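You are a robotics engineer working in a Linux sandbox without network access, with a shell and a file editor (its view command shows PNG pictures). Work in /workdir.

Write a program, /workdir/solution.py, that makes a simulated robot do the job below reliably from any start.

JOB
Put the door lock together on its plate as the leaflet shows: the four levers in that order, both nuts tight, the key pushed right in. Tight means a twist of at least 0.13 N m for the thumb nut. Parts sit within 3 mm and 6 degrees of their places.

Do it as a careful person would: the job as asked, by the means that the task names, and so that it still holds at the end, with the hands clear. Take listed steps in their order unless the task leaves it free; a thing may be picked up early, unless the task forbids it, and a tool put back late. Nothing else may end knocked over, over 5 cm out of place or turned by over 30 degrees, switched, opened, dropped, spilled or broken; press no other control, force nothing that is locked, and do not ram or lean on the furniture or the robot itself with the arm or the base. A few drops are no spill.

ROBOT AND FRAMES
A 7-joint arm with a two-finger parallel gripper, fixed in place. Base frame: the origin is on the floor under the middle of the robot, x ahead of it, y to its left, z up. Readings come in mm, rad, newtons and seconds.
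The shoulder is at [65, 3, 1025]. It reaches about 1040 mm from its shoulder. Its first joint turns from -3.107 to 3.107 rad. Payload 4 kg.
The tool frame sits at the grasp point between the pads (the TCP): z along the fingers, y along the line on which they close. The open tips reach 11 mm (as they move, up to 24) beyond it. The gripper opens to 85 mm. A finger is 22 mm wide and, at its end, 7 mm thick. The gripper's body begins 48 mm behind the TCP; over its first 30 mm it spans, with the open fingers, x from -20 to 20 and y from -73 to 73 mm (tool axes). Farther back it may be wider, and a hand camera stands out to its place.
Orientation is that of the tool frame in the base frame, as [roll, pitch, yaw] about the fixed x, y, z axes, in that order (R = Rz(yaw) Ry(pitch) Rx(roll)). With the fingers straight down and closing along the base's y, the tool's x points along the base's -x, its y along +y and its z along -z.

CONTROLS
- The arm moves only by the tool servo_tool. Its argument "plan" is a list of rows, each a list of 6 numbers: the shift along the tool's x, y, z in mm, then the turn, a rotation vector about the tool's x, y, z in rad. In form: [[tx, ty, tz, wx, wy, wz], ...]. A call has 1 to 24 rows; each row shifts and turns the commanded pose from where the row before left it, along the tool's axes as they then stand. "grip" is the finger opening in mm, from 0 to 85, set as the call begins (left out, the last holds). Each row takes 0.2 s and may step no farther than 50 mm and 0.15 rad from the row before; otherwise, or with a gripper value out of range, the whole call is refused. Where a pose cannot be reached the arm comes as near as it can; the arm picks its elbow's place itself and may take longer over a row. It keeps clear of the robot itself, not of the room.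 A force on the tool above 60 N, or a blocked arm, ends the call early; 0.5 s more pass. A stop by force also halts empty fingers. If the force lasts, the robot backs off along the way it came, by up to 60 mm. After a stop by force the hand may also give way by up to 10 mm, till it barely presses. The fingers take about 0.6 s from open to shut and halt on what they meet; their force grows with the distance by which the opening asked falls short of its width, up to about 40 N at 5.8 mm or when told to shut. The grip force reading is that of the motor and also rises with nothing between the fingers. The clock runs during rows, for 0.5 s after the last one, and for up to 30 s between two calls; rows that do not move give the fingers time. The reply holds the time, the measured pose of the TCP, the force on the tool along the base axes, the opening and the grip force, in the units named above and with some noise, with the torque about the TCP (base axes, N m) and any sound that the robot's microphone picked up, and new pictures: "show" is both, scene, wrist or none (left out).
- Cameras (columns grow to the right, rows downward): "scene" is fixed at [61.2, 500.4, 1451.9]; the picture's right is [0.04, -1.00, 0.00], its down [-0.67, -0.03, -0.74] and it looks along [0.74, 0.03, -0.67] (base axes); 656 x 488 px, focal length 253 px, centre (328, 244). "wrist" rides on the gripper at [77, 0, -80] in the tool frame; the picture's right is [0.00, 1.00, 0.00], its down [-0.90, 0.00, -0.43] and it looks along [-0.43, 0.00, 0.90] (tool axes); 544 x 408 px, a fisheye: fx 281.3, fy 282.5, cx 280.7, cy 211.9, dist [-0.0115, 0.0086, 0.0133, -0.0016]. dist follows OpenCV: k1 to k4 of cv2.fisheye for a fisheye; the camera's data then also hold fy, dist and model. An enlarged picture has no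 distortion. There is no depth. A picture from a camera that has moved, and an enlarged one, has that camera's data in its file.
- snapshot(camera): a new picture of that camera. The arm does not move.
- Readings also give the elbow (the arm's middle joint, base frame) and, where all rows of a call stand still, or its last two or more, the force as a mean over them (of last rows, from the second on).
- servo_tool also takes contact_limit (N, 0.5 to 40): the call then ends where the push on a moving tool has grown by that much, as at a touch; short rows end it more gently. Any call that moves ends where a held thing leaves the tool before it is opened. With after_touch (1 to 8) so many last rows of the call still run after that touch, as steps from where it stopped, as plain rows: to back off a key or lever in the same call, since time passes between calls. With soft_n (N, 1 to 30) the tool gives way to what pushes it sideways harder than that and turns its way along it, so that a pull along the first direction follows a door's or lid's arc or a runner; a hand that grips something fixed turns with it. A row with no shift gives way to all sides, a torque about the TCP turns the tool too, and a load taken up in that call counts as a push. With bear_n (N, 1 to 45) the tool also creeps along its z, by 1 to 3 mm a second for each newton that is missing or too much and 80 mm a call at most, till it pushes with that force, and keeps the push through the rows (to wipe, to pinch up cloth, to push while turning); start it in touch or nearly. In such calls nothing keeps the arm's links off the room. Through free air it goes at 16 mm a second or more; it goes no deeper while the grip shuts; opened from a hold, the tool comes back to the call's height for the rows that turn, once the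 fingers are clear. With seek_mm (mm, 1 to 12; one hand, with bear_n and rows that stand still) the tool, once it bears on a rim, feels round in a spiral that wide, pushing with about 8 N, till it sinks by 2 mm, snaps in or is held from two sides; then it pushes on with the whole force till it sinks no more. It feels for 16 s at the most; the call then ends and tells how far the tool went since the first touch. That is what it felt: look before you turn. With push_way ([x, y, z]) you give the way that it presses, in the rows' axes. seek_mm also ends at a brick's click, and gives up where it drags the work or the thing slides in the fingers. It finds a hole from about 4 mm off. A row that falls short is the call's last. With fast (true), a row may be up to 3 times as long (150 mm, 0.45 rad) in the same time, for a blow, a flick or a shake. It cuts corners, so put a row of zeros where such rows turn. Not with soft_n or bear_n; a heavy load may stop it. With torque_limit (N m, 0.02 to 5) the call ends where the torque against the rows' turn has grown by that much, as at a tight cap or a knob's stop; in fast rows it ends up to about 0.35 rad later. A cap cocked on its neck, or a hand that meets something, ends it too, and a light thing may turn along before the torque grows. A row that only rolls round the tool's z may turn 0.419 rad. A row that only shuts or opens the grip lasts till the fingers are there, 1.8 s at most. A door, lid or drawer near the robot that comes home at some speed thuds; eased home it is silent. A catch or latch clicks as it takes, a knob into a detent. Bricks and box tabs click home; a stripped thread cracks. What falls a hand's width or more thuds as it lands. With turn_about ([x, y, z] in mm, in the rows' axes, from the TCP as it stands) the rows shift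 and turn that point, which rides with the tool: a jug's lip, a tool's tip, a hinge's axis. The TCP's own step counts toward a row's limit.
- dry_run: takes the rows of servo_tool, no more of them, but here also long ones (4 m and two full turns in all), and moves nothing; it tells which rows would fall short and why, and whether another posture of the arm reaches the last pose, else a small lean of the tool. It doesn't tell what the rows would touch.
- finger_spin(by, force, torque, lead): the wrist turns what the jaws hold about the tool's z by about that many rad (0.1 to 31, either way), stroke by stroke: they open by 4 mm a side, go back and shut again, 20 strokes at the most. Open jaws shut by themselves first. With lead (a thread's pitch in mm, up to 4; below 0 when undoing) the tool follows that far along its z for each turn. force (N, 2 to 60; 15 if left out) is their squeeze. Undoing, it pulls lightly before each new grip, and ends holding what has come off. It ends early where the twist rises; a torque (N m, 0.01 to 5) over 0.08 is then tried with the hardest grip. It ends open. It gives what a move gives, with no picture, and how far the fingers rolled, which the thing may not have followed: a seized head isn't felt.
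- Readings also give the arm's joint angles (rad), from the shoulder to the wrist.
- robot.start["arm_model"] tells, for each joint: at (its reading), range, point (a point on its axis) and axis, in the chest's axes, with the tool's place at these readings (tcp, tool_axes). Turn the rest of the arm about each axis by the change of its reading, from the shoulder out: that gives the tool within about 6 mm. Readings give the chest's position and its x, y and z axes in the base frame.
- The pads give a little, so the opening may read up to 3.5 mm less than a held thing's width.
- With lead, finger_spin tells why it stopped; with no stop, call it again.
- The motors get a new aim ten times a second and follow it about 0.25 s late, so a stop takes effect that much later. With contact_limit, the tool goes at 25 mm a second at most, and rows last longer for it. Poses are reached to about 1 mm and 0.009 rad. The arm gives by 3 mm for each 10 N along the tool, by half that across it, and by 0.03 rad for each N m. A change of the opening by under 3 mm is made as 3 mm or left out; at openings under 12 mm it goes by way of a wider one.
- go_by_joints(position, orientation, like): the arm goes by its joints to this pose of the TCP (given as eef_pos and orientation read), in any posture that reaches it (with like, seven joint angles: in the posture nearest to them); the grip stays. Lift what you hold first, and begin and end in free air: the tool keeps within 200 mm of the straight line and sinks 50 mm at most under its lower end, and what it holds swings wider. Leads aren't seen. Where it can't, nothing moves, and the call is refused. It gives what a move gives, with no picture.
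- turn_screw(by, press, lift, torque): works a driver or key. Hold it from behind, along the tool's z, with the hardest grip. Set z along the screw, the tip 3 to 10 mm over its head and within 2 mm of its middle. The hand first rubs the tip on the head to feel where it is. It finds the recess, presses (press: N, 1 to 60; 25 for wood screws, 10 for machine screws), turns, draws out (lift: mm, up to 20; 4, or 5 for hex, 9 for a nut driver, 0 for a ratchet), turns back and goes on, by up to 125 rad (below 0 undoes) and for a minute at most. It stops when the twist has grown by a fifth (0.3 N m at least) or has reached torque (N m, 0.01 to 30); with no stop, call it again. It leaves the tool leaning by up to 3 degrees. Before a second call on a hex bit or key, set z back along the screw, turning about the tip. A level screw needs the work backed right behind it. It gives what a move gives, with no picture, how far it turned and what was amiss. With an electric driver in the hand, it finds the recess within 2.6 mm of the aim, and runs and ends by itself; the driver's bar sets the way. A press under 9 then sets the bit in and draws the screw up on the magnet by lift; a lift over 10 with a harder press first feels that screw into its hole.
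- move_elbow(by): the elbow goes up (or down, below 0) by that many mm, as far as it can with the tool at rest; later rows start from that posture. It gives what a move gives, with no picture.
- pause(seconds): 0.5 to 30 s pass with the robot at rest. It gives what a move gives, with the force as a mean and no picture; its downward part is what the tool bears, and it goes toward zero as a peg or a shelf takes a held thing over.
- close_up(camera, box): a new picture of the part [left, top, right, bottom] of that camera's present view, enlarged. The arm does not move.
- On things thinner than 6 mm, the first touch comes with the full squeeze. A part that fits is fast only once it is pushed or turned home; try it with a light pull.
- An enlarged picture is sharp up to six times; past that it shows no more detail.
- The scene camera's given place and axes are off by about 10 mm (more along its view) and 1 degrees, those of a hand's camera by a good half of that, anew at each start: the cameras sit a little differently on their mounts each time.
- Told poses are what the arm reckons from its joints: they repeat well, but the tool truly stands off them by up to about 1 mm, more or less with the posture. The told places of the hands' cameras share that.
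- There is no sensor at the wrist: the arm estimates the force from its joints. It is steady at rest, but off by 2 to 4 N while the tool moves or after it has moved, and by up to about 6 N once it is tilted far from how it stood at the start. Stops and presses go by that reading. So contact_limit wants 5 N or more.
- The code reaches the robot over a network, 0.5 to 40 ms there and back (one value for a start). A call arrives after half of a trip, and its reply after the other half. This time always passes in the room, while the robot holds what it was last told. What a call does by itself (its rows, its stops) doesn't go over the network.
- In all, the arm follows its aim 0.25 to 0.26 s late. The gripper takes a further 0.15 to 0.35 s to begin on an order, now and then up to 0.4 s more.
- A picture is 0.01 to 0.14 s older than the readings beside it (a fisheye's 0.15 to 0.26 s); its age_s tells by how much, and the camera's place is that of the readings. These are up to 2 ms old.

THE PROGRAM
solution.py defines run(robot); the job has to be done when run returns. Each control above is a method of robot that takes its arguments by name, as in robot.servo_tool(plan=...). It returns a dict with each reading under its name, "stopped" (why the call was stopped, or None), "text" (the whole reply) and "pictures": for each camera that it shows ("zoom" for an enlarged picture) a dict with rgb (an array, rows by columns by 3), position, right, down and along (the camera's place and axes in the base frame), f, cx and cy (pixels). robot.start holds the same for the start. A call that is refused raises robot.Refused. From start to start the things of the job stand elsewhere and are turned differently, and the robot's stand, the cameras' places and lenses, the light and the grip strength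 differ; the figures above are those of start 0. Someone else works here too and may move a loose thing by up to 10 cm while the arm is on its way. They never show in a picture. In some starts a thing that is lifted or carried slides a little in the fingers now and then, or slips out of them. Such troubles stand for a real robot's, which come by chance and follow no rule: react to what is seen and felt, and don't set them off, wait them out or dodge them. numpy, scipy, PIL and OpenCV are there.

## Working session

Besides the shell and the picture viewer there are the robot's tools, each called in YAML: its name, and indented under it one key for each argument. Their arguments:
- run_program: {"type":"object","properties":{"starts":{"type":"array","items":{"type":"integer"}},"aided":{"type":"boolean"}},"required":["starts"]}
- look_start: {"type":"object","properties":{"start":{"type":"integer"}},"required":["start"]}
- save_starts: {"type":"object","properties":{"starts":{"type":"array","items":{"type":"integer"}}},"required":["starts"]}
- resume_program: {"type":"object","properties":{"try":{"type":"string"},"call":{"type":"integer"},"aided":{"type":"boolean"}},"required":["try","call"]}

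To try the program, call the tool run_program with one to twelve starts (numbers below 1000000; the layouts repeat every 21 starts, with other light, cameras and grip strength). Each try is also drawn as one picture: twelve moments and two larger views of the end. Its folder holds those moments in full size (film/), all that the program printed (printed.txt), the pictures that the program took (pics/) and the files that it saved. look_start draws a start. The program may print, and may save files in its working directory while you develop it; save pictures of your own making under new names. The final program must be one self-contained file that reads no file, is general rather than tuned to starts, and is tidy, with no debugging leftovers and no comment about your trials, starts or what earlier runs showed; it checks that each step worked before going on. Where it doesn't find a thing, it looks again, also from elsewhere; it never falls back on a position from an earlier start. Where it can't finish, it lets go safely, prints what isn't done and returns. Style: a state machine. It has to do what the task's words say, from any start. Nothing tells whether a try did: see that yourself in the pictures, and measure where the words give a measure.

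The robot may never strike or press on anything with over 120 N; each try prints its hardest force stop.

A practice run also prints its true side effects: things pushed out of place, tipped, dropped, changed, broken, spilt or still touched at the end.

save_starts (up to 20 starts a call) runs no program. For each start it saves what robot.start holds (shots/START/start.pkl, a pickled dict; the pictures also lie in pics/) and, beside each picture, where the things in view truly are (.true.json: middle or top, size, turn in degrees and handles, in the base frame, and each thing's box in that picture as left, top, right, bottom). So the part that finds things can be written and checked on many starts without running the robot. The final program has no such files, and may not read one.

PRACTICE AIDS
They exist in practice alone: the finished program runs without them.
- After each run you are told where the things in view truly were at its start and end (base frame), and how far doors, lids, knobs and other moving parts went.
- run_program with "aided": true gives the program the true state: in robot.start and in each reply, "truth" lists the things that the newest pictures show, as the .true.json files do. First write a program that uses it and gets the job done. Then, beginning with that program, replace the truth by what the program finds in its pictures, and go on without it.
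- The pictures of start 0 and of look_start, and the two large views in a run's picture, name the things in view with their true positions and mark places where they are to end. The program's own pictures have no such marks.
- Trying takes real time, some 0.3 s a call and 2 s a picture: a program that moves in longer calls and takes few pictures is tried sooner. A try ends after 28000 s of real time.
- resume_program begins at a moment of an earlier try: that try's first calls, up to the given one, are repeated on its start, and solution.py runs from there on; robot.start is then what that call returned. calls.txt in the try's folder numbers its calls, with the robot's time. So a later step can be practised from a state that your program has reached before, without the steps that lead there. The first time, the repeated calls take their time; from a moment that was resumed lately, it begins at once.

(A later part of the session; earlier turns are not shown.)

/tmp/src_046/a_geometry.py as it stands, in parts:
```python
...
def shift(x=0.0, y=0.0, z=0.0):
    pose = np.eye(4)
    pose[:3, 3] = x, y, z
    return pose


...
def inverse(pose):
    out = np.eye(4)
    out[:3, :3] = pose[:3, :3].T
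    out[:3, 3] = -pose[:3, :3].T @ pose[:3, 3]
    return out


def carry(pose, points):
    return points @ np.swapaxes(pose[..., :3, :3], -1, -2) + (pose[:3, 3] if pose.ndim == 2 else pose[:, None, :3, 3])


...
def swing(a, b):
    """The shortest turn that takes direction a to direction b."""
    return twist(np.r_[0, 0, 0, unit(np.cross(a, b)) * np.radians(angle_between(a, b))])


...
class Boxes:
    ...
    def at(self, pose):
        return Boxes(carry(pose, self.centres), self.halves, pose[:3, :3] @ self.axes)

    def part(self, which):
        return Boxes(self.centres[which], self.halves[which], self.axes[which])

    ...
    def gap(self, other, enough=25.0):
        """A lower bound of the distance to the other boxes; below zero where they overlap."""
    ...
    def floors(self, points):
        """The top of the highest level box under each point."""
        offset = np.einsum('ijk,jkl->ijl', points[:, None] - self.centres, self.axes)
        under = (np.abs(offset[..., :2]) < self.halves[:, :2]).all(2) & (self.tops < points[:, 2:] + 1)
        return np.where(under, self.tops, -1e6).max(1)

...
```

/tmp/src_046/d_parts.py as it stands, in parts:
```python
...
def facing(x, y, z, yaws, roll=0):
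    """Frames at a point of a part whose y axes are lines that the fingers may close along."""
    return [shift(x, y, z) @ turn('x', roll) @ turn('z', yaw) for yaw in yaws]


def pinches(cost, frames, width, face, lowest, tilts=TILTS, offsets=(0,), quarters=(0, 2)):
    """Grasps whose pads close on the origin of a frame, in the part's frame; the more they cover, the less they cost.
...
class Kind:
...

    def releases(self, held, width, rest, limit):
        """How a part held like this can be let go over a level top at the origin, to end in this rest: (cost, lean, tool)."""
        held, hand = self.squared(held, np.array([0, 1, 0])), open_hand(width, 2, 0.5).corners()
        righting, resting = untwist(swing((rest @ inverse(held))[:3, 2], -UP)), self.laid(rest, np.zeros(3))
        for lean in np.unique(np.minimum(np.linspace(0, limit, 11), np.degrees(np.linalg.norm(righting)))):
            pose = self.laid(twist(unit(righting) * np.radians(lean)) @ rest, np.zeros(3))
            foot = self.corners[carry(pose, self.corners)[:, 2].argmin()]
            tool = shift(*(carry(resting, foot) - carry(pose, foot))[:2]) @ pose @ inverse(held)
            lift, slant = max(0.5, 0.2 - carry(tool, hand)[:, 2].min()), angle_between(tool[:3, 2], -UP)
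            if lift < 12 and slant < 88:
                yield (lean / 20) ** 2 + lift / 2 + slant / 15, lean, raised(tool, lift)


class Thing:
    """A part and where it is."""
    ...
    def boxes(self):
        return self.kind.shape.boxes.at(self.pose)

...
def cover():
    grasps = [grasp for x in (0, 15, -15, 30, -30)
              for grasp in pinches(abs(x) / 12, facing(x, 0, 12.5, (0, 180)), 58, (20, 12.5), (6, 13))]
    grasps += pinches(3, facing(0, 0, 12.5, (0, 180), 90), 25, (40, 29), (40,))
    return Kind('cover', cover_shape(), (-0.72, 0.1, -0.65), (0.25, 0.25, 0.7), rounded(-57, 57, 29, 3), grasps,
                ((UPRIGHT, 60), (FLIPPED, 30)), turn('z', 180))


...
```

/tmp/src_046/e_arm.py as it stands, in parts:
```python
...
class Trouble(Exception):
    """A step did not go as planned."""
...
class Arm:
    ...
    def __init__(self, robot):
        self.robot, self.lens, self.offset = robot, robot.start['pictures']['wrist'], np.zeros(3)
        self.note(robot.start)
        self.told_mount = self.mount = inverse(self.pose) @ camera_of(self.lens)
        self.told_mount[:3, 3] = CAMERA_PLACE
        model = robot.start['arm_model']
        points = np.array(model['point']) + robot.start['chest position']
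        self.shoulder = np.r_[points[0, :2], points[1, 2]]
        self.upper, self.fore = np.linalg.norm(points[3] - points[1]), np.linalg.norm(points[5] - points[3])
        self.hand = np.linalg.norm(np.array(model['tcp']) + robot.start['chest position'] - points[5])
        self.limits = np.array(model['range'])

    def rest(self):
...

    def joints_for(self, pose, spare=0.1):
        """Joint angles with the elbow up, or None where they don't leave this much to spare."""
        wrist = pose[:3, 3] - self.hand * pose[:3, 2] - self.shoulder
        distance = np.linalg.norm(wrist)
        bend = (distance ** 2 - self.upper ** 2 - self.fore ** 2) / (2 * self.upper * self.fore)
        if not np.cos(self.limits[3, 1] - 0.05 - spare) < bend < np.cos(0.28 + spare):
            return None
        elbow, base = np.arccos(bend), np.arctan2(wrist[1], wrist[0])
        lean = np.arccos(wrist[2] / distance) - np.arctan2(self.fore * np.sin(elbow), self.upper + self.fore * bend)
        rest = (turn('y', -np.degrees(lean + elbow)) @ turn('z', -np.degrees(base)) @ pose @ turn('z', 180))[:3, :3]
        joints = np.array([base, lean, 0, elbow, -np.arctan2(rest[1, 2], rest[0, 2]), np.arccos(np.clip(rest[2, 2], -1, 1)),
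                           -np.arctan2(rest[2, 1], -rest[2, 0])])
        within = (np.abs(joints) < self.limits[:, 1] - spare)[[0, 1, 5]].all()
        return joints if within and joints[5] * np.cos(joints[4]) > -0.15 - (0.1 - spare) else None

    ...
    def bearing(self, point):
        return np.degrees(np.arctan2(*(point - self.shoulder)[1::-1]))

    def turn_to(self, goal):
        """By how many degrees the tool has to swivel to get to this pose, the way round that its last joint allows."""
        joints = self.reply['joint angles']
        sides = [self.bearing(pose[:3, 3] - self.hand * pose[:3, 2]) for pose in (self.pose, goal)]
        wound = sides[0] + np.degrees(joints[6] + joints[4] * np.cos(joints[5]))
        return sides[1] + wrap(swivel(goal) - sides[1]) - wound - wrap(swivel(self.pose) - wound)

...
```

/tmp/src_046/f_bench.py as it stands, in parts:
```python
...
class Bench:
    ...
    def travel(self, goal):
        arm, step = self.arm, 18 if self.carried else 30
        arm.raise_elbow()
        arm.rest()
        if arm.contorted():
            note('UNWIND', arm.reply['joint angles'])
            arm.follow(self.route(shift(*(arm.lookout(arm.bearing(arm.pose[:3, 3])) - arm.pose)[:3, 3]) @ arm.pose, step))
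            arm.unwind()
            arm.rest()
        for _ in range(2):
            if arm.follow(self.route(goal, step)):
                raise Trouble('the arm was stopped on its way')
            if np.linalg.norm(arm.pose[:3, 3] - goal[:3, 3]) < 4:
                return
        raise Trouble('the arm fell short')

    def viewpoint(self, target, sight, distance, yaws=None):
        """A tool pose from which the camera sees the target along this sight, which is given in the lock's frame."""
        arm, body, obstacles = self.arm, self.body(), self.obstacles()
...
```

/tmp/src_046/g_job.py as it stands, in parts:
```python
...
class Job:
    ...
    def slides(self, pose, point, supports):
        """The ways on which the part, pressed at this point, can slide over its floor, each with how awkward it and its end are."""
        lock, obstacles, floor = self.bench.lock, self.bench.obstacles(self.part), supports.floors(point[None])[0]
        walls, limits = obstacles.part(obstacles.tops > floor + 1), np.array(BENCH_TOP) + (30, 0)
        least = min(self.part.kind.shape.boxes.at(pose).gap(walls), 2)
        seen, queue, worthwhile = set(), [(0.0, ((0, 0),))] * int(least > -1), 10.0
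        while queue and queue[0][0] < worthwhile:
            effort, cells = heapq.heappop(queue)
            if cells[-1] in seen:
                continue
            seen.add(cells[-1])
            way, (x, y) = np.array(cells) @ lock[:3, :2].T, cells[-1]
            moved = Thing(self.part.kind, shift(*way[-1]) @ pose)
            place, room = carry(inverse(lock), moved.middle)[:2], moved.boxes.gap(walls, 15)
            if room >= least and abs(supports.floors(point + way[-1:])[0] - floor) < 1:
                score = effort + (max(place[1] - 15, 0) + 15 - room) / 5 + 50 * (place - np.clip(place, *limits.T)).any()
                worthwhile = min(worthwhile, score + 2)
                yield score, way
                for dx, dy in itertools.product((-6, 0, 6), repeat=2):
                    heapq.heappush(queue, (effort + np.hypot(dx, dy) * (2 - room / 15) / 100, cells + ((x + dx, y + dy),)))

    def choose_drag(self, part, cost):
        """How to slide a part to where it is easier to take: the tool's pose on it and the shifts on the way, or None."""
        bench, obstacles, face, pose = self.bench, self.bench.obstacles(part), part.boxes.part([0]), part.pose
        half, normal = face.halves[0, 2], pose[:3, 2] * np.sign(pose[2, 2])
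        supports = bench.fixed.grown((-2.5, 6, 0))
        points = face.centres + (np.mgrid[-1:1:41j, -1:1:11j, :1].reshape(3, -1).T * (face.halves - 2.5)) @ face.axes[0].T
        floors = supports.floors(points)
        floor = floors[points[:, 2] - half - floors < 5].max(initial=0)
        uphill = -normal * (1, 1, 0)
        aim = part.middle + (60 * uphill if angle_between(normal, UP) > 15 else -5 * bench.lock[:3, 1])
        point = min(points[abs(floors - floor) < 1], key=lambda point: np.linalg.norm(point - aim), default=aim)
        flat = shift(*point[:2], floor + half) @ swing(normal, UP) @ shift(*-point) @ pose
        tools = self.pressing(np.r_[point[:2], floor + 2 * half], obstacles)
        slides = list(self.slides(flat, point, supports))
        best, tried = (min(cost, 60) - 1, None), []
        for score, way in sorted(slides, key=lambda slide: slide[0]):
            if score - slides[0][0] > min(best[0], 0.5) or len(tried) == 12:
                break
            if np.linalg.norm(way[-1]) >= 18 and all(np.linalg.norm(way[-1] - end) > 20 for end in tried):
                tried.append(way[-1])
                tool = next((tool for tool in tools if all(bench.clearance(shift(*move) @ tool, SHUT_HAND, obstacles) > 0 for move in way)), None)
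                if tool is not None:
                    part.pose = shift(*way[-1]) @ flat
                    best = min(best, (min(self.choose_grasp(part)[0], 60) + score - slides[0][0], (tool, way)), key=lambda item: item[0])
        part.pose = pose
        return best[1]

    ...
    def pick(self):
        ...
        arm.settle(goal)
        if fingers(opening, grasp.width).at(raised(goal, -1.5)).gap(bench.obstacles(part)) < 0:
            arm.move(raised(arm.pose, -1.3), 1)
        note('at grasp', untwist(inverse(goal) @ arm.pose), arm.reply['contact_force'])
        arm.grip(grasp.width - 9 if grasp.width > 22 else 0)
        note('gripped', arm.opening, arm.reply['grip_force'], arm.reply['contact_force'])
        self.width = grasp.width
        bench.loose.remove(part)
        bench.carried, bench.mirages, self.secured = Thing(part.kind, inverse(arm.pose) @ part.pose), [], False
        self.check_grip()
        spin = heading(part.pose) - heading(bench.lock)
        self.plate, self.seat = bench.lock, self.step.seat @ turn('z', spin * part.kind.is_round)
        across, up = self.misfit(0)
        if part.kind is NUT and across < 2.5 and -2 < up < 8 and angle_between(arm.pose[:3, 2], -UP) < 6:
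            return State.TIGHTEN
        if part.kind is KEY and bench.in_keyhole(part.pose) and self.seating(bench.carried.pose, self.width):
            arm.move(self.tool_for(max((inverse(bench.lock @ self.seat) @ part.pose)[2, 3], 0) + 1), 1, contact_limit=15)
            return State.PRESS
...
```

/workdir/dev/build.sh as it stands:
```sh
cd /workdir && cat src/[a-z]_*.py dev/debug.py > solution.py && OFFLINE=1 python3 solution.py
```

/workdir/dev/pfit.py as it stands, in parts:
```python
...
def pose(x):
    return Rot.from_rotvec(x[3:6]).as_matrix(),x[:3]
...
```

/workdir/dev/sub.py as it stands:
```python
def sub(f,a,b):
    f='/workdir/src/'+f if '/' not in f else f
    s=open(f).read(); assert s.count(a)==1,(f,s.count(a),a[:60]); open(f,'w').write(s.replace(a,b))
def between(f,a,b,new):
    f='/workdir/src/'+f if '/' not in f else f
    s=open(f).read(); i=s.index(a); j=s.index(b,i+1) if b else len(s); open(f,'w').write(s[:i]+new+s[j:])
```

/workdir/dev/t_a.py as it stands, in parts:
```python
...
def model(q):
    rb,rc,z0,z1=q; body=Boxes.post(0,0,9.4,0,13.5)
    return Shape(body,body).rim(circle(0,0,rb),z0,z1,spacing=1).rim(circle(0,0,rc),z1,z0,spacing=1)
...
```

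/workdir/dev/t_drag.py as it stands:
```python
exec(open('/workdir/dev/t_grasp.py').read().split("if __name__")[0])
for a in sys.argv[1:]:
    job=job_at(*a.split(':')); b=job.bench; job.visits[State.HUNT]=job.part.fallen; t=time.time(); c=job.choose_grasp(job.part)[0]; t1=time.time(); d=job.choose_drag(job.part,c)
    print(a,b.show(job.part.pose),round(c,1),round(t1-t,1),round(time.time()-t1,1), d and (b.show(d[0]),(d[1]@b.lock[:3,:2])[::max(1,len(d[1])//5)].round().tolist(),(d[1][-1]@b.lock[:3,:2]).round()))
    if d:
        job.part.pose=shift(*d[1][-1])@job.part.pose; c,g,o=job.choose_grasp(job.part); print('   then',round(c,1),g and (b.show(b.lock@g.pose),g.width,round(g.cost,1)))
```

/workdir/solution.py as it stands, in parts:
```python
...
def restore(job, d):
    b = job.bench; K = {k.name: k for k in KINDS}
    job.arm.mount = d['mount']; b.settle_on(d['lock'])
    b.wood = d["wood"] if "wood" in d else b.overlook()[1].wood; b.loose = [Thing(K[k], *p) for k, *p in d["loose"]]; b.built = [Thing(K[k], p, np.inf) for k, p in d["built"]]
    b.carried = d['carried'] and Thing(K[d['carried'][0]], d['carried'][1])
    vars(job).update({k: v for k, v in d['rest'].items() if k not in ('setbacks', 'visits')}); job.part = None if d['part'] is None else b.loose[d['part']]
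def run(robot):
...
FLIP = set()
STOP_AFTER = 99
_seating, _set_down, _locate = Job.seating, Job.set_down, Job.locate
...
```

View /workdir/runs/047_start3/film.png

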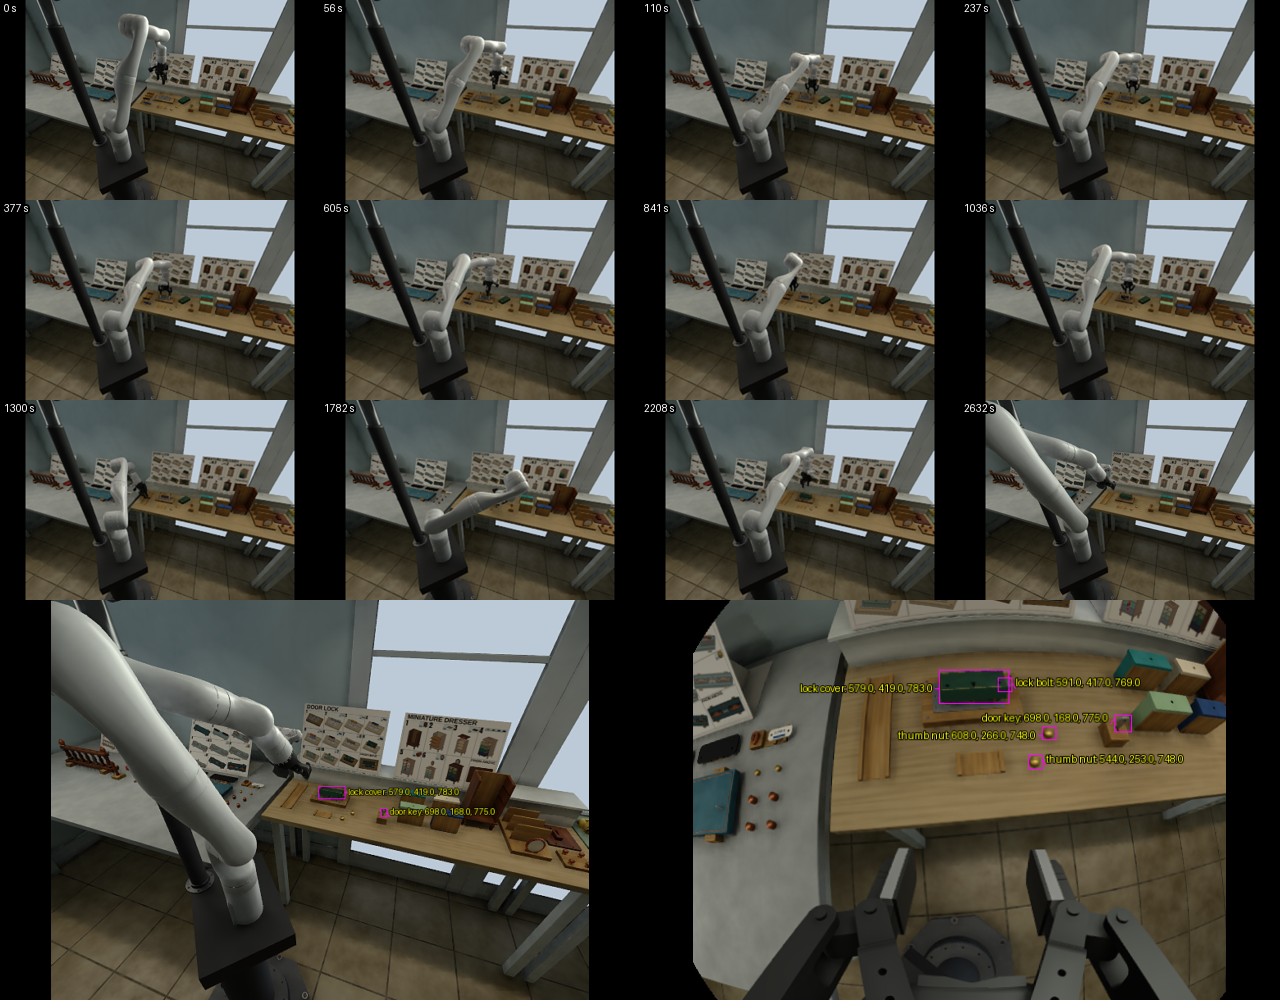

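```bash
cd /workdir && sed -n '/^def fit_held/,/^$/p' src/c_vision.py && sed -n '/^def swing/,/^$/p' src/a_geometry.py && python3 - <<'E'
exec(open('/workdir/dev/sub.py').read())
E_='src/e_arm.py'; F='src/f_bench.py'; G='src/g_job.py'; D='src/d_parts.py'
sub(E_,"        self.limits = np.array(model['range'])\n","        self.limits, self.missed = np.array(model['range']), []\n")
sub(E_,'''        """Joint angles with the elbow up, or None where they don't leave this much to spare."""
        wrist = pose[:3, 3] - self.hand * pose[:3, 2] - self.shoulder
''','''        """Joint angles with the elbow up, or None where they don't leave this much to spare or the arm failed to go twice."""
        if spare and sum(np.linalg.norm(self.wrist(pose) - self.wrist(goal)) < 70 for goal in self.missed) > 1:
            return None
        wrist = self.wrist(pose) - self.shoulder
''')
sub(E_,'''    def joints_for(self''','''    def wrist(self, pose):
        return pose[:3, 3] - self.hand * pose[:3, 2]

    def joints_for(self''')
sub(E_,"self.bearing(pose[:3, 3] - self.hand * pose[:3, 2]) for pose in (self.pose, goal)","self.bearing(self.wrist(pose)) for pose in (self.pose, goal)")
sub(F,'''                raise Trouble('the arm was stopped on its way')
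            if np.linalg.norm(arm.pose[:3, 3] - goal[:3, 3]) < 4:
                return
        raise Trouble('the arm fell short')
''','''                break
            if np.linalg.norm(arm.pose[:3, 3] - goal[:3, 3]) < 4:
                return
        arm.missed.append(goal)
        raise Trouble(arm.reply['stopped'] or 'the arm fell short')
''')
sub(G,'''        bench.carried, bench.mirages, self.secured = Thing(part.kind, inverse(arm.pose) @ part.pose), [], False
''','''        bench.carried = Thing(part.kind, part.kind.squeezed(inverse(arm.pose) @ part.pose))
        bench.mirages, arm.missed, self.secured = [], [], False
''')
sub(D,'''    def releases(self''','''    def squeezed(self, held):
        """A part's pose in the tool's frame once the pads have turned its flat sides square to them."""
        side, middle = max(held[:3, :3].T, key=lambda axis: abs(axis[1])), carry(held, self.middle)
        return shift(*middle) @ swing(side, np.array([0, np.sign(side[1]), 0])) @ shift(*-middle) @ held if self.is_flat else held

    def releases(self''')
sub(D,'''    grasps = [grasp for x in (0, 15, -15, 30, -30)
              for grasp in pinches(abs(x) / 12, facing(x, 0, 12.5, (0, 180)), 58, (20, 12.5), (6, 13))]
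''','''    grasps = [grasp for x, roll in itertools.product((0, 15, -15, 30, -30), (0, 8, -8, 16, -16))
              for grasp in pinches(abs(x) / 12 + abs(roll), facing(x, 0, 12.5, (0, 180), roll), 58, (20, 12.5), (6, 13))]
''')
sub(G,'''        least = min(self.part.kind.shape.boxes.at(pose).gap(walls), 2)
''','''        least, begin = min(self.part.kind.shape.boxes.at(pose).gap(walls), 2), carry(inverse(lock) @ pose, self.part.kind.middle)[:2]
''')
sub(G,'''            if room >= least and abs(supports.floors(point + way[-1:])[0] - floor) < 1:
                score = effort + (max(place[1] - 15, 0) + 15 - room) / 5 + 50 * (place - np.clip(place, *limits.T)).any()
''','''            beyond, at_first = (np.abs(spot - np.clip(spot, *limits.T)).sum() for spot in (place, begin))
            if room >= least and beyond < at_first + 0.1 and abs(supports.floors(point + way[-1:])[0] - floor) < 1:
                score = effort + (max(place[1] - 15, 0) + 15 - room) / 5 + beyond
''')
sub(G,"            if score - slides[0][0] > min(best[0], 0.5) or len(tried) == 12:","            if score - slides[0][0] > (0.5 if best[1] or cost < np.inf else 20) or len(tried) == 24:")
E
python3 dev/t_grasp.py 047_start3:910:RECOVER; python3 dev/t_drag.py 047_start14:398:DRAG 047_start14:376:DRAG
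```

```text
def fit_held(shape, picture, pose, pinch, blockers):
    """The pose of a part that may have sunk in the fingers or swung about the pinch, as (share, pose)."""
    def doubt(slide):
        return np.abs(slide) @ (0.03, 0.02, 0.01, 0, 0.2, 0)

def swing(a, b):
    """The shortest turn that takes direction a to direction b."""
    return twist(np.r_[0, 0, 0, unit(np.cross(a, b)) * np.radians(angle_between(a, b))])

047_start3:910:RECOVER [  3.5   2.2   7.5 -15.5  -0.3  -0.5] 10.9 (array([ -2.9,  -2.1,  27.7, 171.5,  19.8, 177.1]), 58, np.float64(10.2), 70, 'lean', 22, True) 0.0
047_start14:398:DRAG [-69.8  92.  -23.    0.    0.   10.1] inf 0.2 2.8 (array([ -42.3,   92.6,    5.3, -180. ,   20. ,  -90. ]), [[0.0, 0.0], [-12.0, -6.0], [-24.0, -12.0], [-36.0, -12.0], [-48.0, -18.0], [-60.0, -30.0]], array([-66., -36.]))
   then inf None
047_start14:376:DRAG [-160.1   74.   -13.9    1.8    8.1   10.3] inf 0.2 0.5 (array([-153.6,   76.1,   13.4, -180. ,   12. ,  -90. ]), [[0.0, 0.0], [0.0, -12.0], [0.0, -24.0], [-0.0, -36.0], [0.0, -48.0], [-0.0, -60.0]], array([  0., -66.]))
   then 1.9 (array([ 34. ,  -2. ,  21.7, 180. ,   0. ,   0. ]), 25, np.float64(1.0))
```

```bash
cd /workdir && python3 - <<'E'
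exec(open('/workdir/dev/sub.py').read())
G='src/g_job.py'
sub(G,"            if score - slides[0][0] > (0.5 if best[1] or cost < np.inf else 20) or len(tried) == 24:","            if score - slides[0][0] > best[0] - 2 or len(tried) == 24:")
sub(G,"        floors = supports.floors(points)\n","        floors = np.maximum(supports.floors(points), bench.level)\n")
E
python3 dev/t_drag.py 047_start14:398:DRAG 047_start14:376:DRAG; for f in $(ls runs/04[45]_*/state_*_DRAG.pkl | head -14); do r=$(echo $f | cut -d/ -f2); c=$(basename $f | cut -d_ -f2); echo -n "$r:$c:DRAG "; done > /tmp/drags; python3 dev/t_drag.py $(cat /tmp/drags) | cut -c1-250
```

```text
047_start14:398:DRAG [-69.8  92.  -23.    0.    0.   10.1] inf 0.2 5.8 (array([ -42.3,   92.6,    6. , -180. ,   20. ,  -90. ]), [[0.0, 0.0], [-6.0, -6.0], [-12.0, -6.0], [-18.0, -12.0], [-24.0, -18.0]], array([-24., -18.]))
   then 17.6 (array([ 27.5,   2.8,  17.4, 180. ,  20. , -90. ]), 75, np.float64(13.1))
047_start14:376:DRAG [-160.1   74.   -13.9    1.8    8.1   10.3] inf 0.2 0.1 (array([-153.6,   76.1,   13.4, -180. ,   12. ,  -90. ]), [[0.0, 0.0], [0.0, -12.0], [0.0, -24.0], [-0.0, -36.0], [0.0, -48.0], [-0.0, -60.0]], array([  0., -66.]))
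   then 1.9 (array([ 34. ,  -2. ,  21.7, 180. ,   0. ,   0. ]), 25, np.float64(1.0))
044_start10:199:DRAG [-227.5   79.9  -14.5   -0.     0.3    8.6] 18.9 0.3 0.1 (array([-203.6,   84.5,   13.4,  180. ,   12. ,  -90. ]), [[0.0, 0.0], [0.0, -12.0], [0.0, -24.0], [-0.0, -36.0], [0.0, -48.0], [-0.0, -60.0], [-0.0, -72.0]], array([ -0., 
   then 3.0 (array([ 34. ,  -2. ,  23.6, 180. ,   0. ,   0. ]), 25, np.float64(2.8))
044_start11:167:DRAG [-171.3   87.7  -11.1   -0.4   10.1    4.3] inf 0.3 0.2 (array([-153.8,   84.9,   14. , -180. ,   20. ,  -90. ]), [[0.0, 0.0], [0.0, -12.0], [0.0, -24.0], [0.0, -36.0], [0.0, -48.0], [0.0, -60.0], [0.0, -72.0]], array([ -0., -78.
   then 3.0 (array([ 39. ,  -2. ,  21.7, 180. ,   0. ,   0. ]), 25, np.float64(2.0))
044_start11:336:DRAG [124.7  81.  -23.   -0.    0.  156.6] 10.3 0.1 0.1 (array([125.1,  80.9,  27.4, 180. ,  12. , -90. ]), [[0.0, 0.0], [24.0, -12.0], [48.0, -18.0], [72.0, -30.0], [96.0, -48.0]], array([108., -66.]))
   then 0.2 (array([  0. ,   0. ,  25.3, 180. ,   0. ,   0. ]), 58, np.float64(0.1))
044_start12:208:DRAG [-205.8   99.1  -18.7  -22.9   -2.7   -6.1] 24.1 0.3 0.2 (array([-155.9,   89.2,   14. ,  180. ,   20. ,  -90. ]), [[0.0, 0.0], [-0.0, -18.0], [-0.0, -36.0], [-0.0, -54.0], [-0.0, -72.0]], array([ -0., -84.]))
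   then 9.5 (array([ 27.5,   0.9,  15.3, 180. ,  15. , -90. ]), 75, np.float64(8.0))
044_start14:183:DRAG [-159.9   75.2  -13.6    1.7    8.    10.3] inf 0.2 0.1 (array([-153.7,   78.9,   13.4,  180. ,   12. ,  -90. ]), [[0.0, 0.0], [-0.0, -12.0], [-0.0, -24.0], [-0.0, -36.0], [-0.0, -48.0], [0.0, -60.0]], array([  0., -66.]))
   then 1.9 (array([ 34. ,  -2. ,  21.7, 180. ,   0. ,   0. ]), 25, np.float64(1.0))
044_start9:185:DRAG [-202.1   93.1  -15.4    0.7    0.1  -14. ] 11.4 0.3 0.2 (array([-156.4,   80.7,   14. , -180. ,   20. ,  -90. ]), [[0.0, 0.0], [-0.0, -18.0], [-0.0, -36.0], [0.0, -54.0], [-0.0, -72.0], [-0.0, -90.0]], array([  0., -96.]))
   then 4.7 (array([ 24. ,  -2. ,  21.7, 180. ,   0. ,   0. ]), 25, np.float64(3.0))
045_start0:167:DRAG [-187.4   88.6  -19.6    0.9   -8.7   -4.1] inf 0.4 0.2 (array([-155.2,   85.7,   13.4,  180. ,   12. ,  -90. ]), [[0.0, 0.0], [-0.0, -12.0], [-0.0, -24.0], [-0.0, -36.0], [-0.0, -48.0], [0.0, -60.0], [-0.0, -72.0]], array([ -0., 
   then 3.5 (array([ 35.3,  -2. ,  24. , 180. ,  10. ,   0. ]), 25, np.float64(3.0))
045_start15:162:DRAG [-162.6   70.2  -13.4    1.7    8.2   11.8] inf 0.2 0.1 (array([-153.8,   77.9,   13.4,  180. ,   12. ,  -90. ]), [[0.0, 0.0], [0.0, -12.0], [0.0, -24.0], [-0.0, -36.0], [0.0, -48.0], [-0.0, -60.0]], array([ -0., -60.]))
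   then 1.9 (array([ 34. ,  -2. ,  21.7, 180. ,   0. ,   0. ]), 25, np.float64(1.0))
045_start16:204:DRAG [-191.2   62.3  -15.5   -0.3    0.1   -0.7] inf 0.5 0.3 (array([-156.4,   61.3,   13.4,  180. ,   12. ,  -90. ]), [[0.0, 0.0], [-0.0, -6.0], [-0.0, -12.0], [-0.0, -18.0], [-0.0, -24.0], [0.0, -30.0], [-0.0, -36.0], [-0.0, -42.0],
   then 4.7 (array([  8. ,   0. ,  21.9, 180. ,   0. ,   0. ]), 21, np.float64(4.0))
045_start18:242:DRAG [-204.1   92.5  -17.8  -35.8   -0.4   -5.5] 25.2 0.3 0.2 (array([-155.4,   84.4,   14. ,  180. ,   20. ,  -90. ]), [[0.0, 0.0], [-0.0, -12.0], [-0.0, -24.0], [0.0, -36.0], [-0.0, -48.0], [0.0, -60.0], [0.0, -72.0]], array([  0., 
   then 11.2 (array([ 27.5,   1.3,  15.8, 180. ,  20. , -90. ]), 75, np.float64(8.5))
045_start19:200:DRAG [-157.8   97.4  -18.2  -29.    -0.    -6.1] 24.1 0.3 0.1 (array([-154.5,   92.9,   14. ,  180. ,   20. ,  -90. ]), [[0.0, 0.0], [0.0, -18.0], [0.0, -36.0], [-0.0, -54.0], [0.0, -72.0]], array([ -0., -84.]))
   then inf None
045_start33:201:DRAG [-205.7  100.2  -18.5  -22.6   -2.5   -6. ] 24.1 0.4 0.2 (array([-155.8,   90.3,   14. , -180. ,   20. ,  -90. ]), [[0.0, 0.0], [0.0, -18.0], [0.0, -36.0], [-0.0, -54.0], [0.0, -72.0]], array([ -0., -84.]))
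   then 9.5 (array([ 27.5,   0.9,  15.3, 180. ,  15. , -90. ]), 75, np.float64(8.0))
```

```bash
cd /workdir; ls dev; cat dev/resume.* 2>/dev/null
```

```text
brief.py
build.sh
c2.py
c3.py
c4.py
cal.py
cal0.npy
cal1.npy
cal2.py
debug.py
exp_drop.py
hand.py
held_data.py
inject.sh
k.sh
keeps.py
keyfits.pkl
leaflet.png
lib.py
lib0.py
m0.png
m1.png
m2.png
mont.py
pfit.py
plan.py
rect.py
resume.py
show.py
show2.py
show3.py
sub.py
t1.png
t2.png
t_a.py
t_b.py
t_c.py
t_cal.py
t_col.py
t_drag.py
t_ex.py
t_grasp.py
t_held0.py
t_held1.py
t_held2.py
t_held3.py
t_hunt.py
t_hunt2.py
t_ik.py
t_key.py
t_key2.py
t_key3.py
t_len.py
t_m.py
t_map.py
t_nut.py
t_par.py
t_post.py
t_rack.py
t_s.py
t_tab.py
t_tint.py
t_tune.py
t_why.py
t_x.py
tile.py
x_drag.py
x_nut.py
x_sing.py
x_stop4.py
x_touch.py
# usage: resume.py run call [STATE]  -> solution.py that goes on from that state
import sys,glob,pickle,base64,os,re
os.system('sh /workdir/dev/build.sh')
run,call=sys.argv[1],int(sys.argv[2])
f=sorted(glob.glob(f'/workdir/runs/{run}/state_{call:03d}_{sys.argv[3] if len(sys.argv)>3 else "*"}.pkl'),key=os.path.getmtime)[0]
d=pickle.load(open(f,'rb'))
n=run.split('start')[1].split('_')[0]
st=pickle.load(open(sorted(glob.glob(f'/workdir/runs/*_start{n}/state_000*.pkl'))[-1],'rb'))['start']
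st={k:v for k,v in st.items() if k!='truth'}; w=dict(st['pictures']['wrist']); w['rgb']=w['rgb']*0; st['pictures']={'wrist':w}
import zlib
s=open('/workdir/solution.py').read().replace('RESUME = None','RESUME = %r'%base64.b64encode(zlib.compress(pickle.dumps((st,d))))).replace("pickle.loads(__import__('base64').b64decode(RESUME))","pickle.loads(__import__('zlib').decompress(__import__('base64').b64decode(RESUME)))")
open('/workdir/solution.py','w').write(s); print(f)
```

```bash
cd /workdir && python3 dev/resume.py 047_start14 391 LOCATE && sed -i 's/^STOP_AFTER = 99/STOP_AFTER = 4/' solution.py && sed -i "s/vars(job).update({k: v for k, v in d\['rest'\]/vars(job).update({k: v for k, v in d['rest']/" solution.py && grep -c RESUME solution.py
```

```text
/workdir/runs/047_start14/state_391_LOCATE.pkl
3
```

resume_program:
  try: "047_start14"
  call: 391
  aided: true

```text
start 14: the program ran to its end; ended at 913 s after 68 calls; force stops 0; side effects: none; picture: runs/048_start14/film.png
truly, at the start (base frame, mm): lock bolt middle [427.0, 355.0, 754.0], turned -13.0 degrees; brass lever middle [420.0, 561.0, 749.0], turned -45.0 degrees; blued lever middle [340.0, 442.0, 747.0], turned -52.0 degrees; copper lever middle [498.0, 601.0, 747.0], turned -35.0 degrees; black lever middle [360.0, 554.0, 749.0], turned -50.0 degrees; spacer sleeve middle [582.0, 230.0, 751.0], turned 87.0 degrees; spacer sleeve middle [514.0, 265.0, 751.0], turned 27.0 degrees; lock cover middle [670.0, 383.0, 752.0], turned -114.0 degrees; door key middle [663.0, 203.0, 775.0], turned -45.0 degrees; thumb nut middle [625.0, 271.0, 748.0], turned -168.0 degrees; knurled nut middle [113.0, 587.0, 749.0], turned 135.0 degrees; knurled nut middle [152.0, 626.0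, 749.0], turned 135.0 degrees; brass cap middle [194.0, 668.0, 746.0], turned 135.0 degrees
truly, at the end (base frame, mm): lock bolt middle [556.0, 452.0, 769.0], turned -45.0 degrees; brass lever middle [541.0, 465.0, 768.0], turned -45.0 degrees; blued lever middle [540.0, 464.0, 771.0], turned -45.0 degrees; copper lever middle [540.0, 464.0, 774.0], turned -45.0 degrees; black lever middle [360.0, 554.0, 749.0], turned -50.0 degrees; spacer sleeve middle [582.0, 230.0, 751.0], turned 87.0 degrees; spacer sleeve middle [514.0, 265.0, 751.0], turned 27.0 degrees; lock cover middle [670.0, 383.0, 752.0], turned -114.0 degrees; door key middle [663.0, 203.0, 775.0], turned -45.0 degrees; thumb nut middle [625.0, 271.0, 748.0], turned -168.0 degrees; thumb nut middle [612.0, 134.0, 748.0], turned -24.0 degrees
Not done: black lever, left sleeve, right sleeve, cover, left nut, right nut, key
```

```bash
cd /workdir && cut -c1-200 runs/048_start14/log.txt; sh dev/build.sh
```

```text
== LOCATE copper lever t=768 call 391 cpu 2
measure copper lever 1.11 [-69.6  92.  -23.2   0.1   0.1  10.1] 2 True T:ok d=[0.1 0.5 0.4] tilt=0/0 yaw+0
check copper lever 98.46 -33.0 False
examine key 10 0.2 [-22.8  -5.1 -21.9  -0.6  -0.2  29.8] True T:OFF d=[-146.4  260.8   -0.2] tilt=0/0 yaw+29
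examine key 10 0.24 [ -34.7   27.   -21.5   -2.2    1.5 -179. ] True T:OFF d=[-131.1  295.9    0.2] tilt=2/0 yaw-178
plan inf True
== DRAG copper lever t=778 call 399 cpu 9
drag [ -42.2   92.6    6.  -180.    20.   -90. ] [-24. -18.   0.] 5
last look 1.14 [-0.09  0.81 -0.03 -0.   -0.   -0.  ]
dragged False [1.4, -0.2, 5.1]
== LOCATE copper lever t=800 call 406 cpu 9
measure copper lever 1.07 [-93.5  74.2 -23.5   0.1   0.1   9.9] 2 True T:ok d=[-0.4  0.8  0.2] tilt=0/0 yaw+0
check copper lever 95.74 -33.0 False
examine key 10 0.24 [ 89.2  25.3 -22.1  -0.5   2.9  18.8] True T:OFF d=[-44.6 202.6  -0.5] tilt=2/0 yaw+18
examine key 10 0.26 [-54.2  32.5 -21.8  -3.5  -0.4  11.7] False T:OFF d=[-142.   311.5   -0. ] tilt=3/0 yaw+11
examine key 10 0.23 [ 41.3  28.4 -21.8   4.2   2.2  18.5] True T:OFF d=[-77.9 236.2  -0.5] tilt=4/0 yaw+18
plan 17.63 False
== PICK copper lever t=811 call 415 cpu 17
grasp [ 27.5   2.8  17.4 180.   20.  -90. ] 75 80.0
last look 1.01 [ 0.06  0.72  0.06 -0.    0.    0.  ]
at grasp [ 0.28 -0.16  1.16 -0.    0.   -0.  ] [-0.5, 0.2, 0.9]
gripped 74.8 32.7 [0.1, 0.4, 3.8]
== ALIGN copper lever t=850 call 429 cpu 17
held 1.06 [ 0.84 -0.11  1.05 -0.06  2.91  0.02] T:ok d=[ 0.4  1.6 -0.4] tilt=3/3 yaw+0
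plate 0.98 [ 0.1  -0.31  0.05  0.    0.    0.06]
held 1.09 [ 0.01 -0.01 -0.   -0.    0.15 -0.1 ] T:ok d=[-0.3  1.  -0.2] tilt=0/0 yaw+0
plate 1.0 [ 0.11 -0.15  0.04  0.    0.    0.02]
== INSERT copper lever t=862 call 439 cpu 17
held 1.08 [ 0.1   0.01 -0.18 -0.1  -0.65 -0.02] T:ok d=[-0.1  1.4  0.5] tilt=0/1 yaw+0
inserted False 3.1 [ 0.04 -0.17  0.37] [-1.2, 0.0, 0.3] misfit 0.23 -0.48
== RELEASE copper lever t=874 call 446 cpu 17
== CHECK copper lever t=879 call 448 cpu 17
measure copper lever 1.04 [-33.8  12.3  10.2  -0.5   0.2  -0.1] 2 True T:ok d=[-0.2  1.3  0.8] tilt=0/0 yaw+0
check copper lever 0.44 0.35 False
== LOCATE black lever t=904 call 457 cpu 18
== FINISH black lever t=904 call 457 cpu 18
!! Not done: black lever, left sleeve, right sleeve, cover, left nut, right nut, key
```

run_program:
  starts: [21,22,23,24,25,26,27,28]
  aided: true

```text
start 21: the program ran to its end; ended at 1513 s after 570 calls; force stops 0; side effects: none; picture: runs/049_start21/film.png
truly, at the start (base frame, mm): lock bolt middle [299.0, 403.0, 746.0], turned 16.0 degrees; brass lever middle [377.0, 548.0, 749.0], turned -45.0 degrees; blued lever middle [276.0, 453.0, 749.0], turned -50.0 degrees; copper lever middle [448.0, 591.0, 749.0], turned -49.0 degrees; black lever middle [343.0, 510.0, 749.0], turned -41.0 degrees; spacer sleeve middle [338.0, 341.0, 751.0], turned 68.0 degrees; spacer sleeve middle [434.0, 316.0, 753.0], turned -1.0 degrees; lock cover middle [678.0, 290.0, 752.0], turned -131.0 degrees; door key middle [628.0, 168.0, 775.0], turned -45.0 degrees; thumb nut middle [544.0, 201.0, 748.0], turned 33.0 degrees; knurled nut middle [78.0, 552.0, 749.0], turned 135.0 degrees; knurled nut middle [117.0, 590.0, 749.0], turned 135.0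 degrees; brass cap middle [159.0, 633.0, 746.0], turned 135.0 degrees; knurled nut middle [35.0, 594.0, 749.0], turned 135.0 degrees; knurled nut middle [74.0, 633.0, 749.0], turned 135.0 degrees; brass cap middle [117.0, 675.0, 746.0], turned 135.0 degrees
truly, at the end (base frame, mm): lock bolt middle [521.0, 416.0, 769.0], turned -45.0 degrees; blued lever middle [505.0, 428.0, 771.0], turned -45.0 degrees; lock cover middle [502.0, 417.0, 776.0], turned -46.0 degrees; door key middle [492.0, 406.0, 796.0], turned -45.0 degrees; thumb nut middle [461.0, 438.0, 796.0], turned -103.0 degrees; thumb nut middle [523.0, 376.0, 796.0], turned 145.0 degrees
The lock is assembled.

start 22: the program ran to its end; ended at 1446 s after 573 calls; force stops 0; side effects: none; picture: runs/049_start22/film.png
truly, at the start (base frame, mm): lock bolt middle [284.0, 483.0, 746.0], turned 137.0 degrees; brass lever middle [363.0, 607.0, 749.0], turned -39.0 degrees; blued lever middle [291.0, 532.0, 749.0], turned -45.0 degrees; copper lever middle [461.0, 636.0, 747.0], turned -70.0 degrees; black lever middle [328.0, 571.0, 749.0], turned -37.0 degrees; spacer sleeve middle [643.0, 138.0, 751.0], turned -48.0 degrees; spacer sleeve middle [526.0, 331.0, 751.0], turned -134.0 degrees; lock cover middle [648.0, 353.0, 752.0], turned -19.0 degrees; door key middle [628.0, 239.0, 775.0], turned -45.0 degrees; thumb nut middle [482.0, 348.0, 748.0], turned -18.0 degrees; thumb nut middle [578.0, 278.0, 748.0], turned -97.0 degrees; green drawer middle [733.0, 179.0, 784.0], turned -45.0 degrees
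truly, at the end (base frame, mm): lock bolt middle [520.0, 488.0, 769.0], turned -44.0 degrees; blued lever middle [505.0, 499.0, 771.0], turned -45.0 degrees; lock cover middle [502.0, 488.0, 776.0], turned -46.0 degrees; door key middle [492.0, 478.0, 796.0], turned -45.0 degrees; thumb nut middle [461.0, 509.0, 796.0], turned 90.0 degrees; thumb nut middle [523.0, 447.0, 796.0], turned 13.0 degrees
The lock is assembled.

start 23: the program ran to its end; ended at 1449 s after 583 calls; force stops 0; side effects: none; picture: runs/049_start23/film.png
truly, at the start (base frame, mm): lock bolt middle [315.0, 501.0, 757.0], turned 4.0 degrees; brass lever middle [306.0, 661.0, 749.0], turned -44.0 degrees; blued lever middle [210.0, 575.0, 747.0], turned -53.0 degrees; copper lever middle [363.0, 737.0, 749.0], turned -51.0 degrees; black lever middle [256.0, 634.0, 749.0], turned -49.0 degrees; spacer sleeve middle [639.0, 379.0, 751.0], turned 168.0 degrees; spacer sleeve middle [451.0, 640.0, 751.0], turned 18.0 degrees; lock cover middle [578.0, 471.0, 752.0], turned 8.0 degrees; door key middle [557.0, 309.0, 775.0], turned -45.0 degrees; thumb nut middle [476.0, 388.0, 748.0], turned -4.0 degrees; thumb nut middle [370.0, 355.0, 748.0], turned -132.0 degrees; green drawer middle [663.0, 250.0, 784.0], turned -45.0 degrees
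truly, at the end (base frame, mm): lock bolt middle [450.0, 558.0, 769.0], turned -45.0 degrees; blued lever middle [434.0, 570.0, 771.0], turned -45.0 degrees; lock cover middle [432.0, 559.0, 776.0], turned -45.0 degrees; door key middle [420.0, 547.0, 796.0], turned -45.0 degrees; thumb nut middle [390.0, 580.0, 796.0], turned 104.0 degrees; thumb nut middle [453.0, 518.0, 796.0], turned -24.0 degrees
locate: the bolt is no longer in its place
insert: the right nut does not go in
The lock is assembled.

start 24: the program ran to its end; ended at 1464 s after 551 calls; force stops 0; side effects: none; picture: runs/049_start24/film.png
truly, at the start (base frame, mm): lock bolt middle [501.0, 491.0, 746.0], turned -137.0 degrees; brass lever middle [441.0, 543.0, 749.0], turned -48.0 degrees; blued lever middle [384.0, 432.0, 748.0], turned -42.0 degrees; copper lever middle [478.0, 575.0, 749.0], turned -45.0 degrees; black lever middle [405.0, 505.0, 749.0], turned -45.0 degrees; spacer sleeve middle [665.0, 467.0, 751.0], turned 91.0 degrees; spacer sleeve middle [583.0, 538.0, 751.0], turned -170.0 degrees; lock cover middle [732.0, 315.0, 752.0], turned 14.0 degrees; door key middle [698.0, 168.0, 775.0], turned -45.0 degrees; thumb nut middle [544.0, 253.0, 748.0], turned 59.0 degrees; thumb nut middle [608.0, 266.0, 748.0], turned -93.0 degrees; knurled nut middle [148.0, 552.0, 749.0], turned 135.0 degrees; knurled nut middle [187.0, 590.0, 749.0], turned 135.0 degrees; knurled nut middle [106.0, 594.0, 749.0], turned 135.0 degrees; brass cap middle [230.0, 633.0, 746.0], turned 135.0 degrees; knurled nut middle [145.0, 633.0, 749.0], turned 135.0 degrees
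truly, at the end (base frame, mm): lock bolt middle [592.0, 417.0, 769.0], turned -45.0 degrees; blued lever middle [576.0, 429.0, 771.0], turned -45.0 degrees; lock cover middle [572.0, 417.0, 776.0], turned -46.0 degrees; door key middle [560.0, 405.0, 796.0], turned -45.0 degrees; thumb nut middle [532.0, 438.0, 796.0], turned 167.0 degrees; thumb nut middle [594.0, 376.0, 796.0], turned 17.0 degrees
The lock is assembled.

start 25: the program ran to its end; ended at 1370 s after 551 calls; force stops 0; side effects: none; picture: runs/049_start25/film.png
truly, at the start (base frame, mm): lock bolt middle [465.0, 287.0, 746.0], turned -108.0 degrees; brass lever middle [386.0, 560.0, 749.0], turned -49.0 degrees; blued lever middle [331.0, 439.0, 747.0], turned -51.0 degrees; copper lever middle [429.0, 617.0, 750.0], turned -53.0 degrees; black lever middle [365.0, 485.0, 748.0], turned -38.0 degrees; spacer sleeve middle [365.0, 290.0, 751.0], turned 30.0 degrees; spacer sleeve middle [543.0, 507.0, 751.0], turned -108.0 degrees; lock cover middle [649.0, 319.0, 752.0], turned 46.0 degrees; door key middle [628.0, 168.0, 775.0], turned -45.0 degrees; thumb nut middle [529.0, 173.0, 748.0], turned 141.0 degrees; thumb nut middle [529.0, 108.0, 748.0], turned -108.0 degrees; green drawer middle [733.0, 108.0, 784.0], turned -45.0 degrees
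truly, at the end (base frame, mm): lock bolt middle [521.0, 417.0, 769.0], turned -45.0 degrees; blued lever middle [504.0, 428.0, 771.0], turned -45.0 degrees; lock cover middle [503.0, 417.0, 776.0], turned -45.0 degrees; door key middle [492.0, 407.0, 796.0], turned -46.0 degrees; thumb nut middle [461.0, 438.0, 796.0], turned -113.0 degrees; thumb nut middle [523.0, 376.0, 796.0], turned -2.0 degrees
insert: the key does not go in
insert: the key does not go in
The lock is assembled.

start 26: the program ran to its end; ended at 1500 s after 602 calls; force stops 0; side effects: none; picture: runs/049_start26/film.png
truly, at the start (base frame, mm): lock bolt middle [562.0, -307.0, 746.0], turned -54.0 degrees; brass lever middle [548.0, -377.0, 749.0], turned -135.0 degrees; blued lever middle [401.0, -306.0, 746.0], turned -139.0 degrees; copper lever middle [592.0, -428.0, 749.0], turned -141.0 degrees; black lever middle [480.0, -335.0, 749.0], turned -132.0 degrees; spacer sleeve middle [288.0, -472.0, 751.0], turned -35.0 degrees; spacer sleeve middle [538.0, -527.0, 751.0], turned -158.0 degrees; lock cover middle [291.0, -674.0, 752.0], turned 120.0 degrees; door key middle [168.0, -628.0, 775.0], turned -135.0 degrees; thumb nut middle [237.0, -460.0, 748.0], turned 53.0 degrees; thumb nut middle [269.0, -509.0, 748.0], turned -169.0 degrees; knurled nut middle [552.0, -78.0, 749.0], turned 45.0 degrees; knurled nut middle [590.0, -117.0, 749.0], turned 45.0 degrees; knurled nut middle [594.0, -35.0, 749.0], turned 45.0 degrees; knurled nut middle [633.0, -74.0, 749.0], turned 45.0 degrees; brass cap middle [633.0, -159.0, 746.0], turned 45.0 degrees
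truly, at the end (base frame, mm): lock bolt middle [417.0, -520.0, 769.0], turned -135.0 degrees; blued lever middle [429.0, -504.0, 771.0], turned -135.0 degrees; lock cover middle [416.0, -503.0, 776.0], turned -136.0 degrees; door key middle [407.0, -491.0, 797.0], turned -136.0 degrees; thumb nut middle [376.0, -523.0, 796.0], turned 160.0 degrees; thumb nut middle [438.0, -461.0, 796.0], turned -65.0 degrees
insert: the left sleeve does not go in
The lock is assembled.

start 27: the program ran to its end; ended at 1405 s after 566 calls; force stops 0; side effects: none; picture: runs/049_start27/film.png
truly, at the start (base frame, mm): lock bolt middle [275.0, 429.0, 753.0], turned -29.0 degrees; brass lever middle [224.0, 628.0, 749.0], turned -44.0 degrees; blued lever middle [133.0, 481.0, 743.0], turned -76.0 degrees; copper lever middle [295.0, 688.0, 747.0], turned -45.0 degrees; black lever middle [197.0, 579.0, 749.0], turned -42.0 degrees; spacer sleeve middle [374.0, 381.0, 751.0], turned 136.0 degrees; spacer sleeve middle [324.0, 597.0, 751.0], turned 66.0 degrees; lock cover middle [506.0, 442.0, 752.0], turned -61.0 degrees; door key middle [486.0, 239.0, 775.0], turned -45.0 degrees; thumb nut middle [365.0, 338.0, 748.0], turned 9.0 degrees; thumb nut middle [390.0, 281.0, 748.0], turned 46.0 degrees; knurled nut middle [-64.0, 622.0, 749.0], turned 135.0 degrees; knurled nut middle [-25.0, 661.0, 749.0], turned 135.0 degrees; brass cap middle [18.0, 704.0, 746.0], turned 135.0 degrees; knurled nut middle [-106.0, 665.0, 749.0], turned 135.0 degrees; knurled nut middle [-67.0, 704.0, 749.0], turned 135.0 degrees
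truly, at the end (base frame, mm): lock bolt middle [379.0, 488.0, 769.0], turned -45.0 degrees; lock cover middle [361.0, 489.0, 776.0], turned -45.0 degrees; door key middle [351.0, 478.0, 796.0], turned -45.0 degrees; thumb nut middle [320.0, 509.0, 796.0], turned 116.0 degrees; thumb nut middle [382.0, 447.0, 796.0], turned 152.0 degrees; leaflet middle [503.0, 616.0, 995.0], turned -45.0 degrees; green drawer middle [592.0, 179.0, 784.0], turned -45.0 degrees
the copper lever seems to have moved
locate: the copper lever is no longer in its place
insert: the left sleeve does not go in
The lock is assembled.

start 28: the program ran to its end; ended at 1320 s after 526 calls; force stops 0; side effects: none; picture: runs/049_start28/film.png
truly, at the start (base frame, mm): lock bolt middle [603.0, 419.0, 746.0], turned 35.0 degrees; brass lever middle [340.0, 650.0, 749.0], turned -37.0 degrees; blued lever middle [252.0, 558.0, 749.0], turned -31.0 degrees; copper lever middle [400.0, 721.0, 747.0], turned -32.0 degrees; black lever middle [281.0, 618.0, 749.0], turned -41.0 degrees; spacer sleeve middle [714.0, 384.0, 751.0], turned -94.0 degrees; spacer sleeve middle [371.0, 428.0, 753.0], turned -138.0 degrees; lock cover middle [565.0, 203.0, 752.0], turned -21.0 degrees; door key middle [592.0, 274.0, 775.0], turned -45.0 degrees; thumb nut middle [469.0, 283.0, 748.0], turned -35.0 degrees; thumb nut middle [437.0, 318.0, 748.0], turned 158.0 degrees; green drawer middle [698.0, 214.0, 784.0], turned -45.0 degrees
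truly, at the end (base frame, mm): lock bolt middle [485.0, 523.0, 769.0], turned -46.0 degrees; blued lever middle [469.0, 535.0, 771.0], turned -45.0 degrees; lock cover middle [466.0, 523.0, 776.0], turned -45.0 degrees; door key middle [456.0, 513.0, 796.0], turned -45.0 degrees; thumb nut middle [488.0, 482.0, 796.0], turned 73.0 degrees; thumb nut middle [426.0, 544.0, 796.0], turned -96.0 degrees
the copper lever seems to have moved
The lock is assembled.
```

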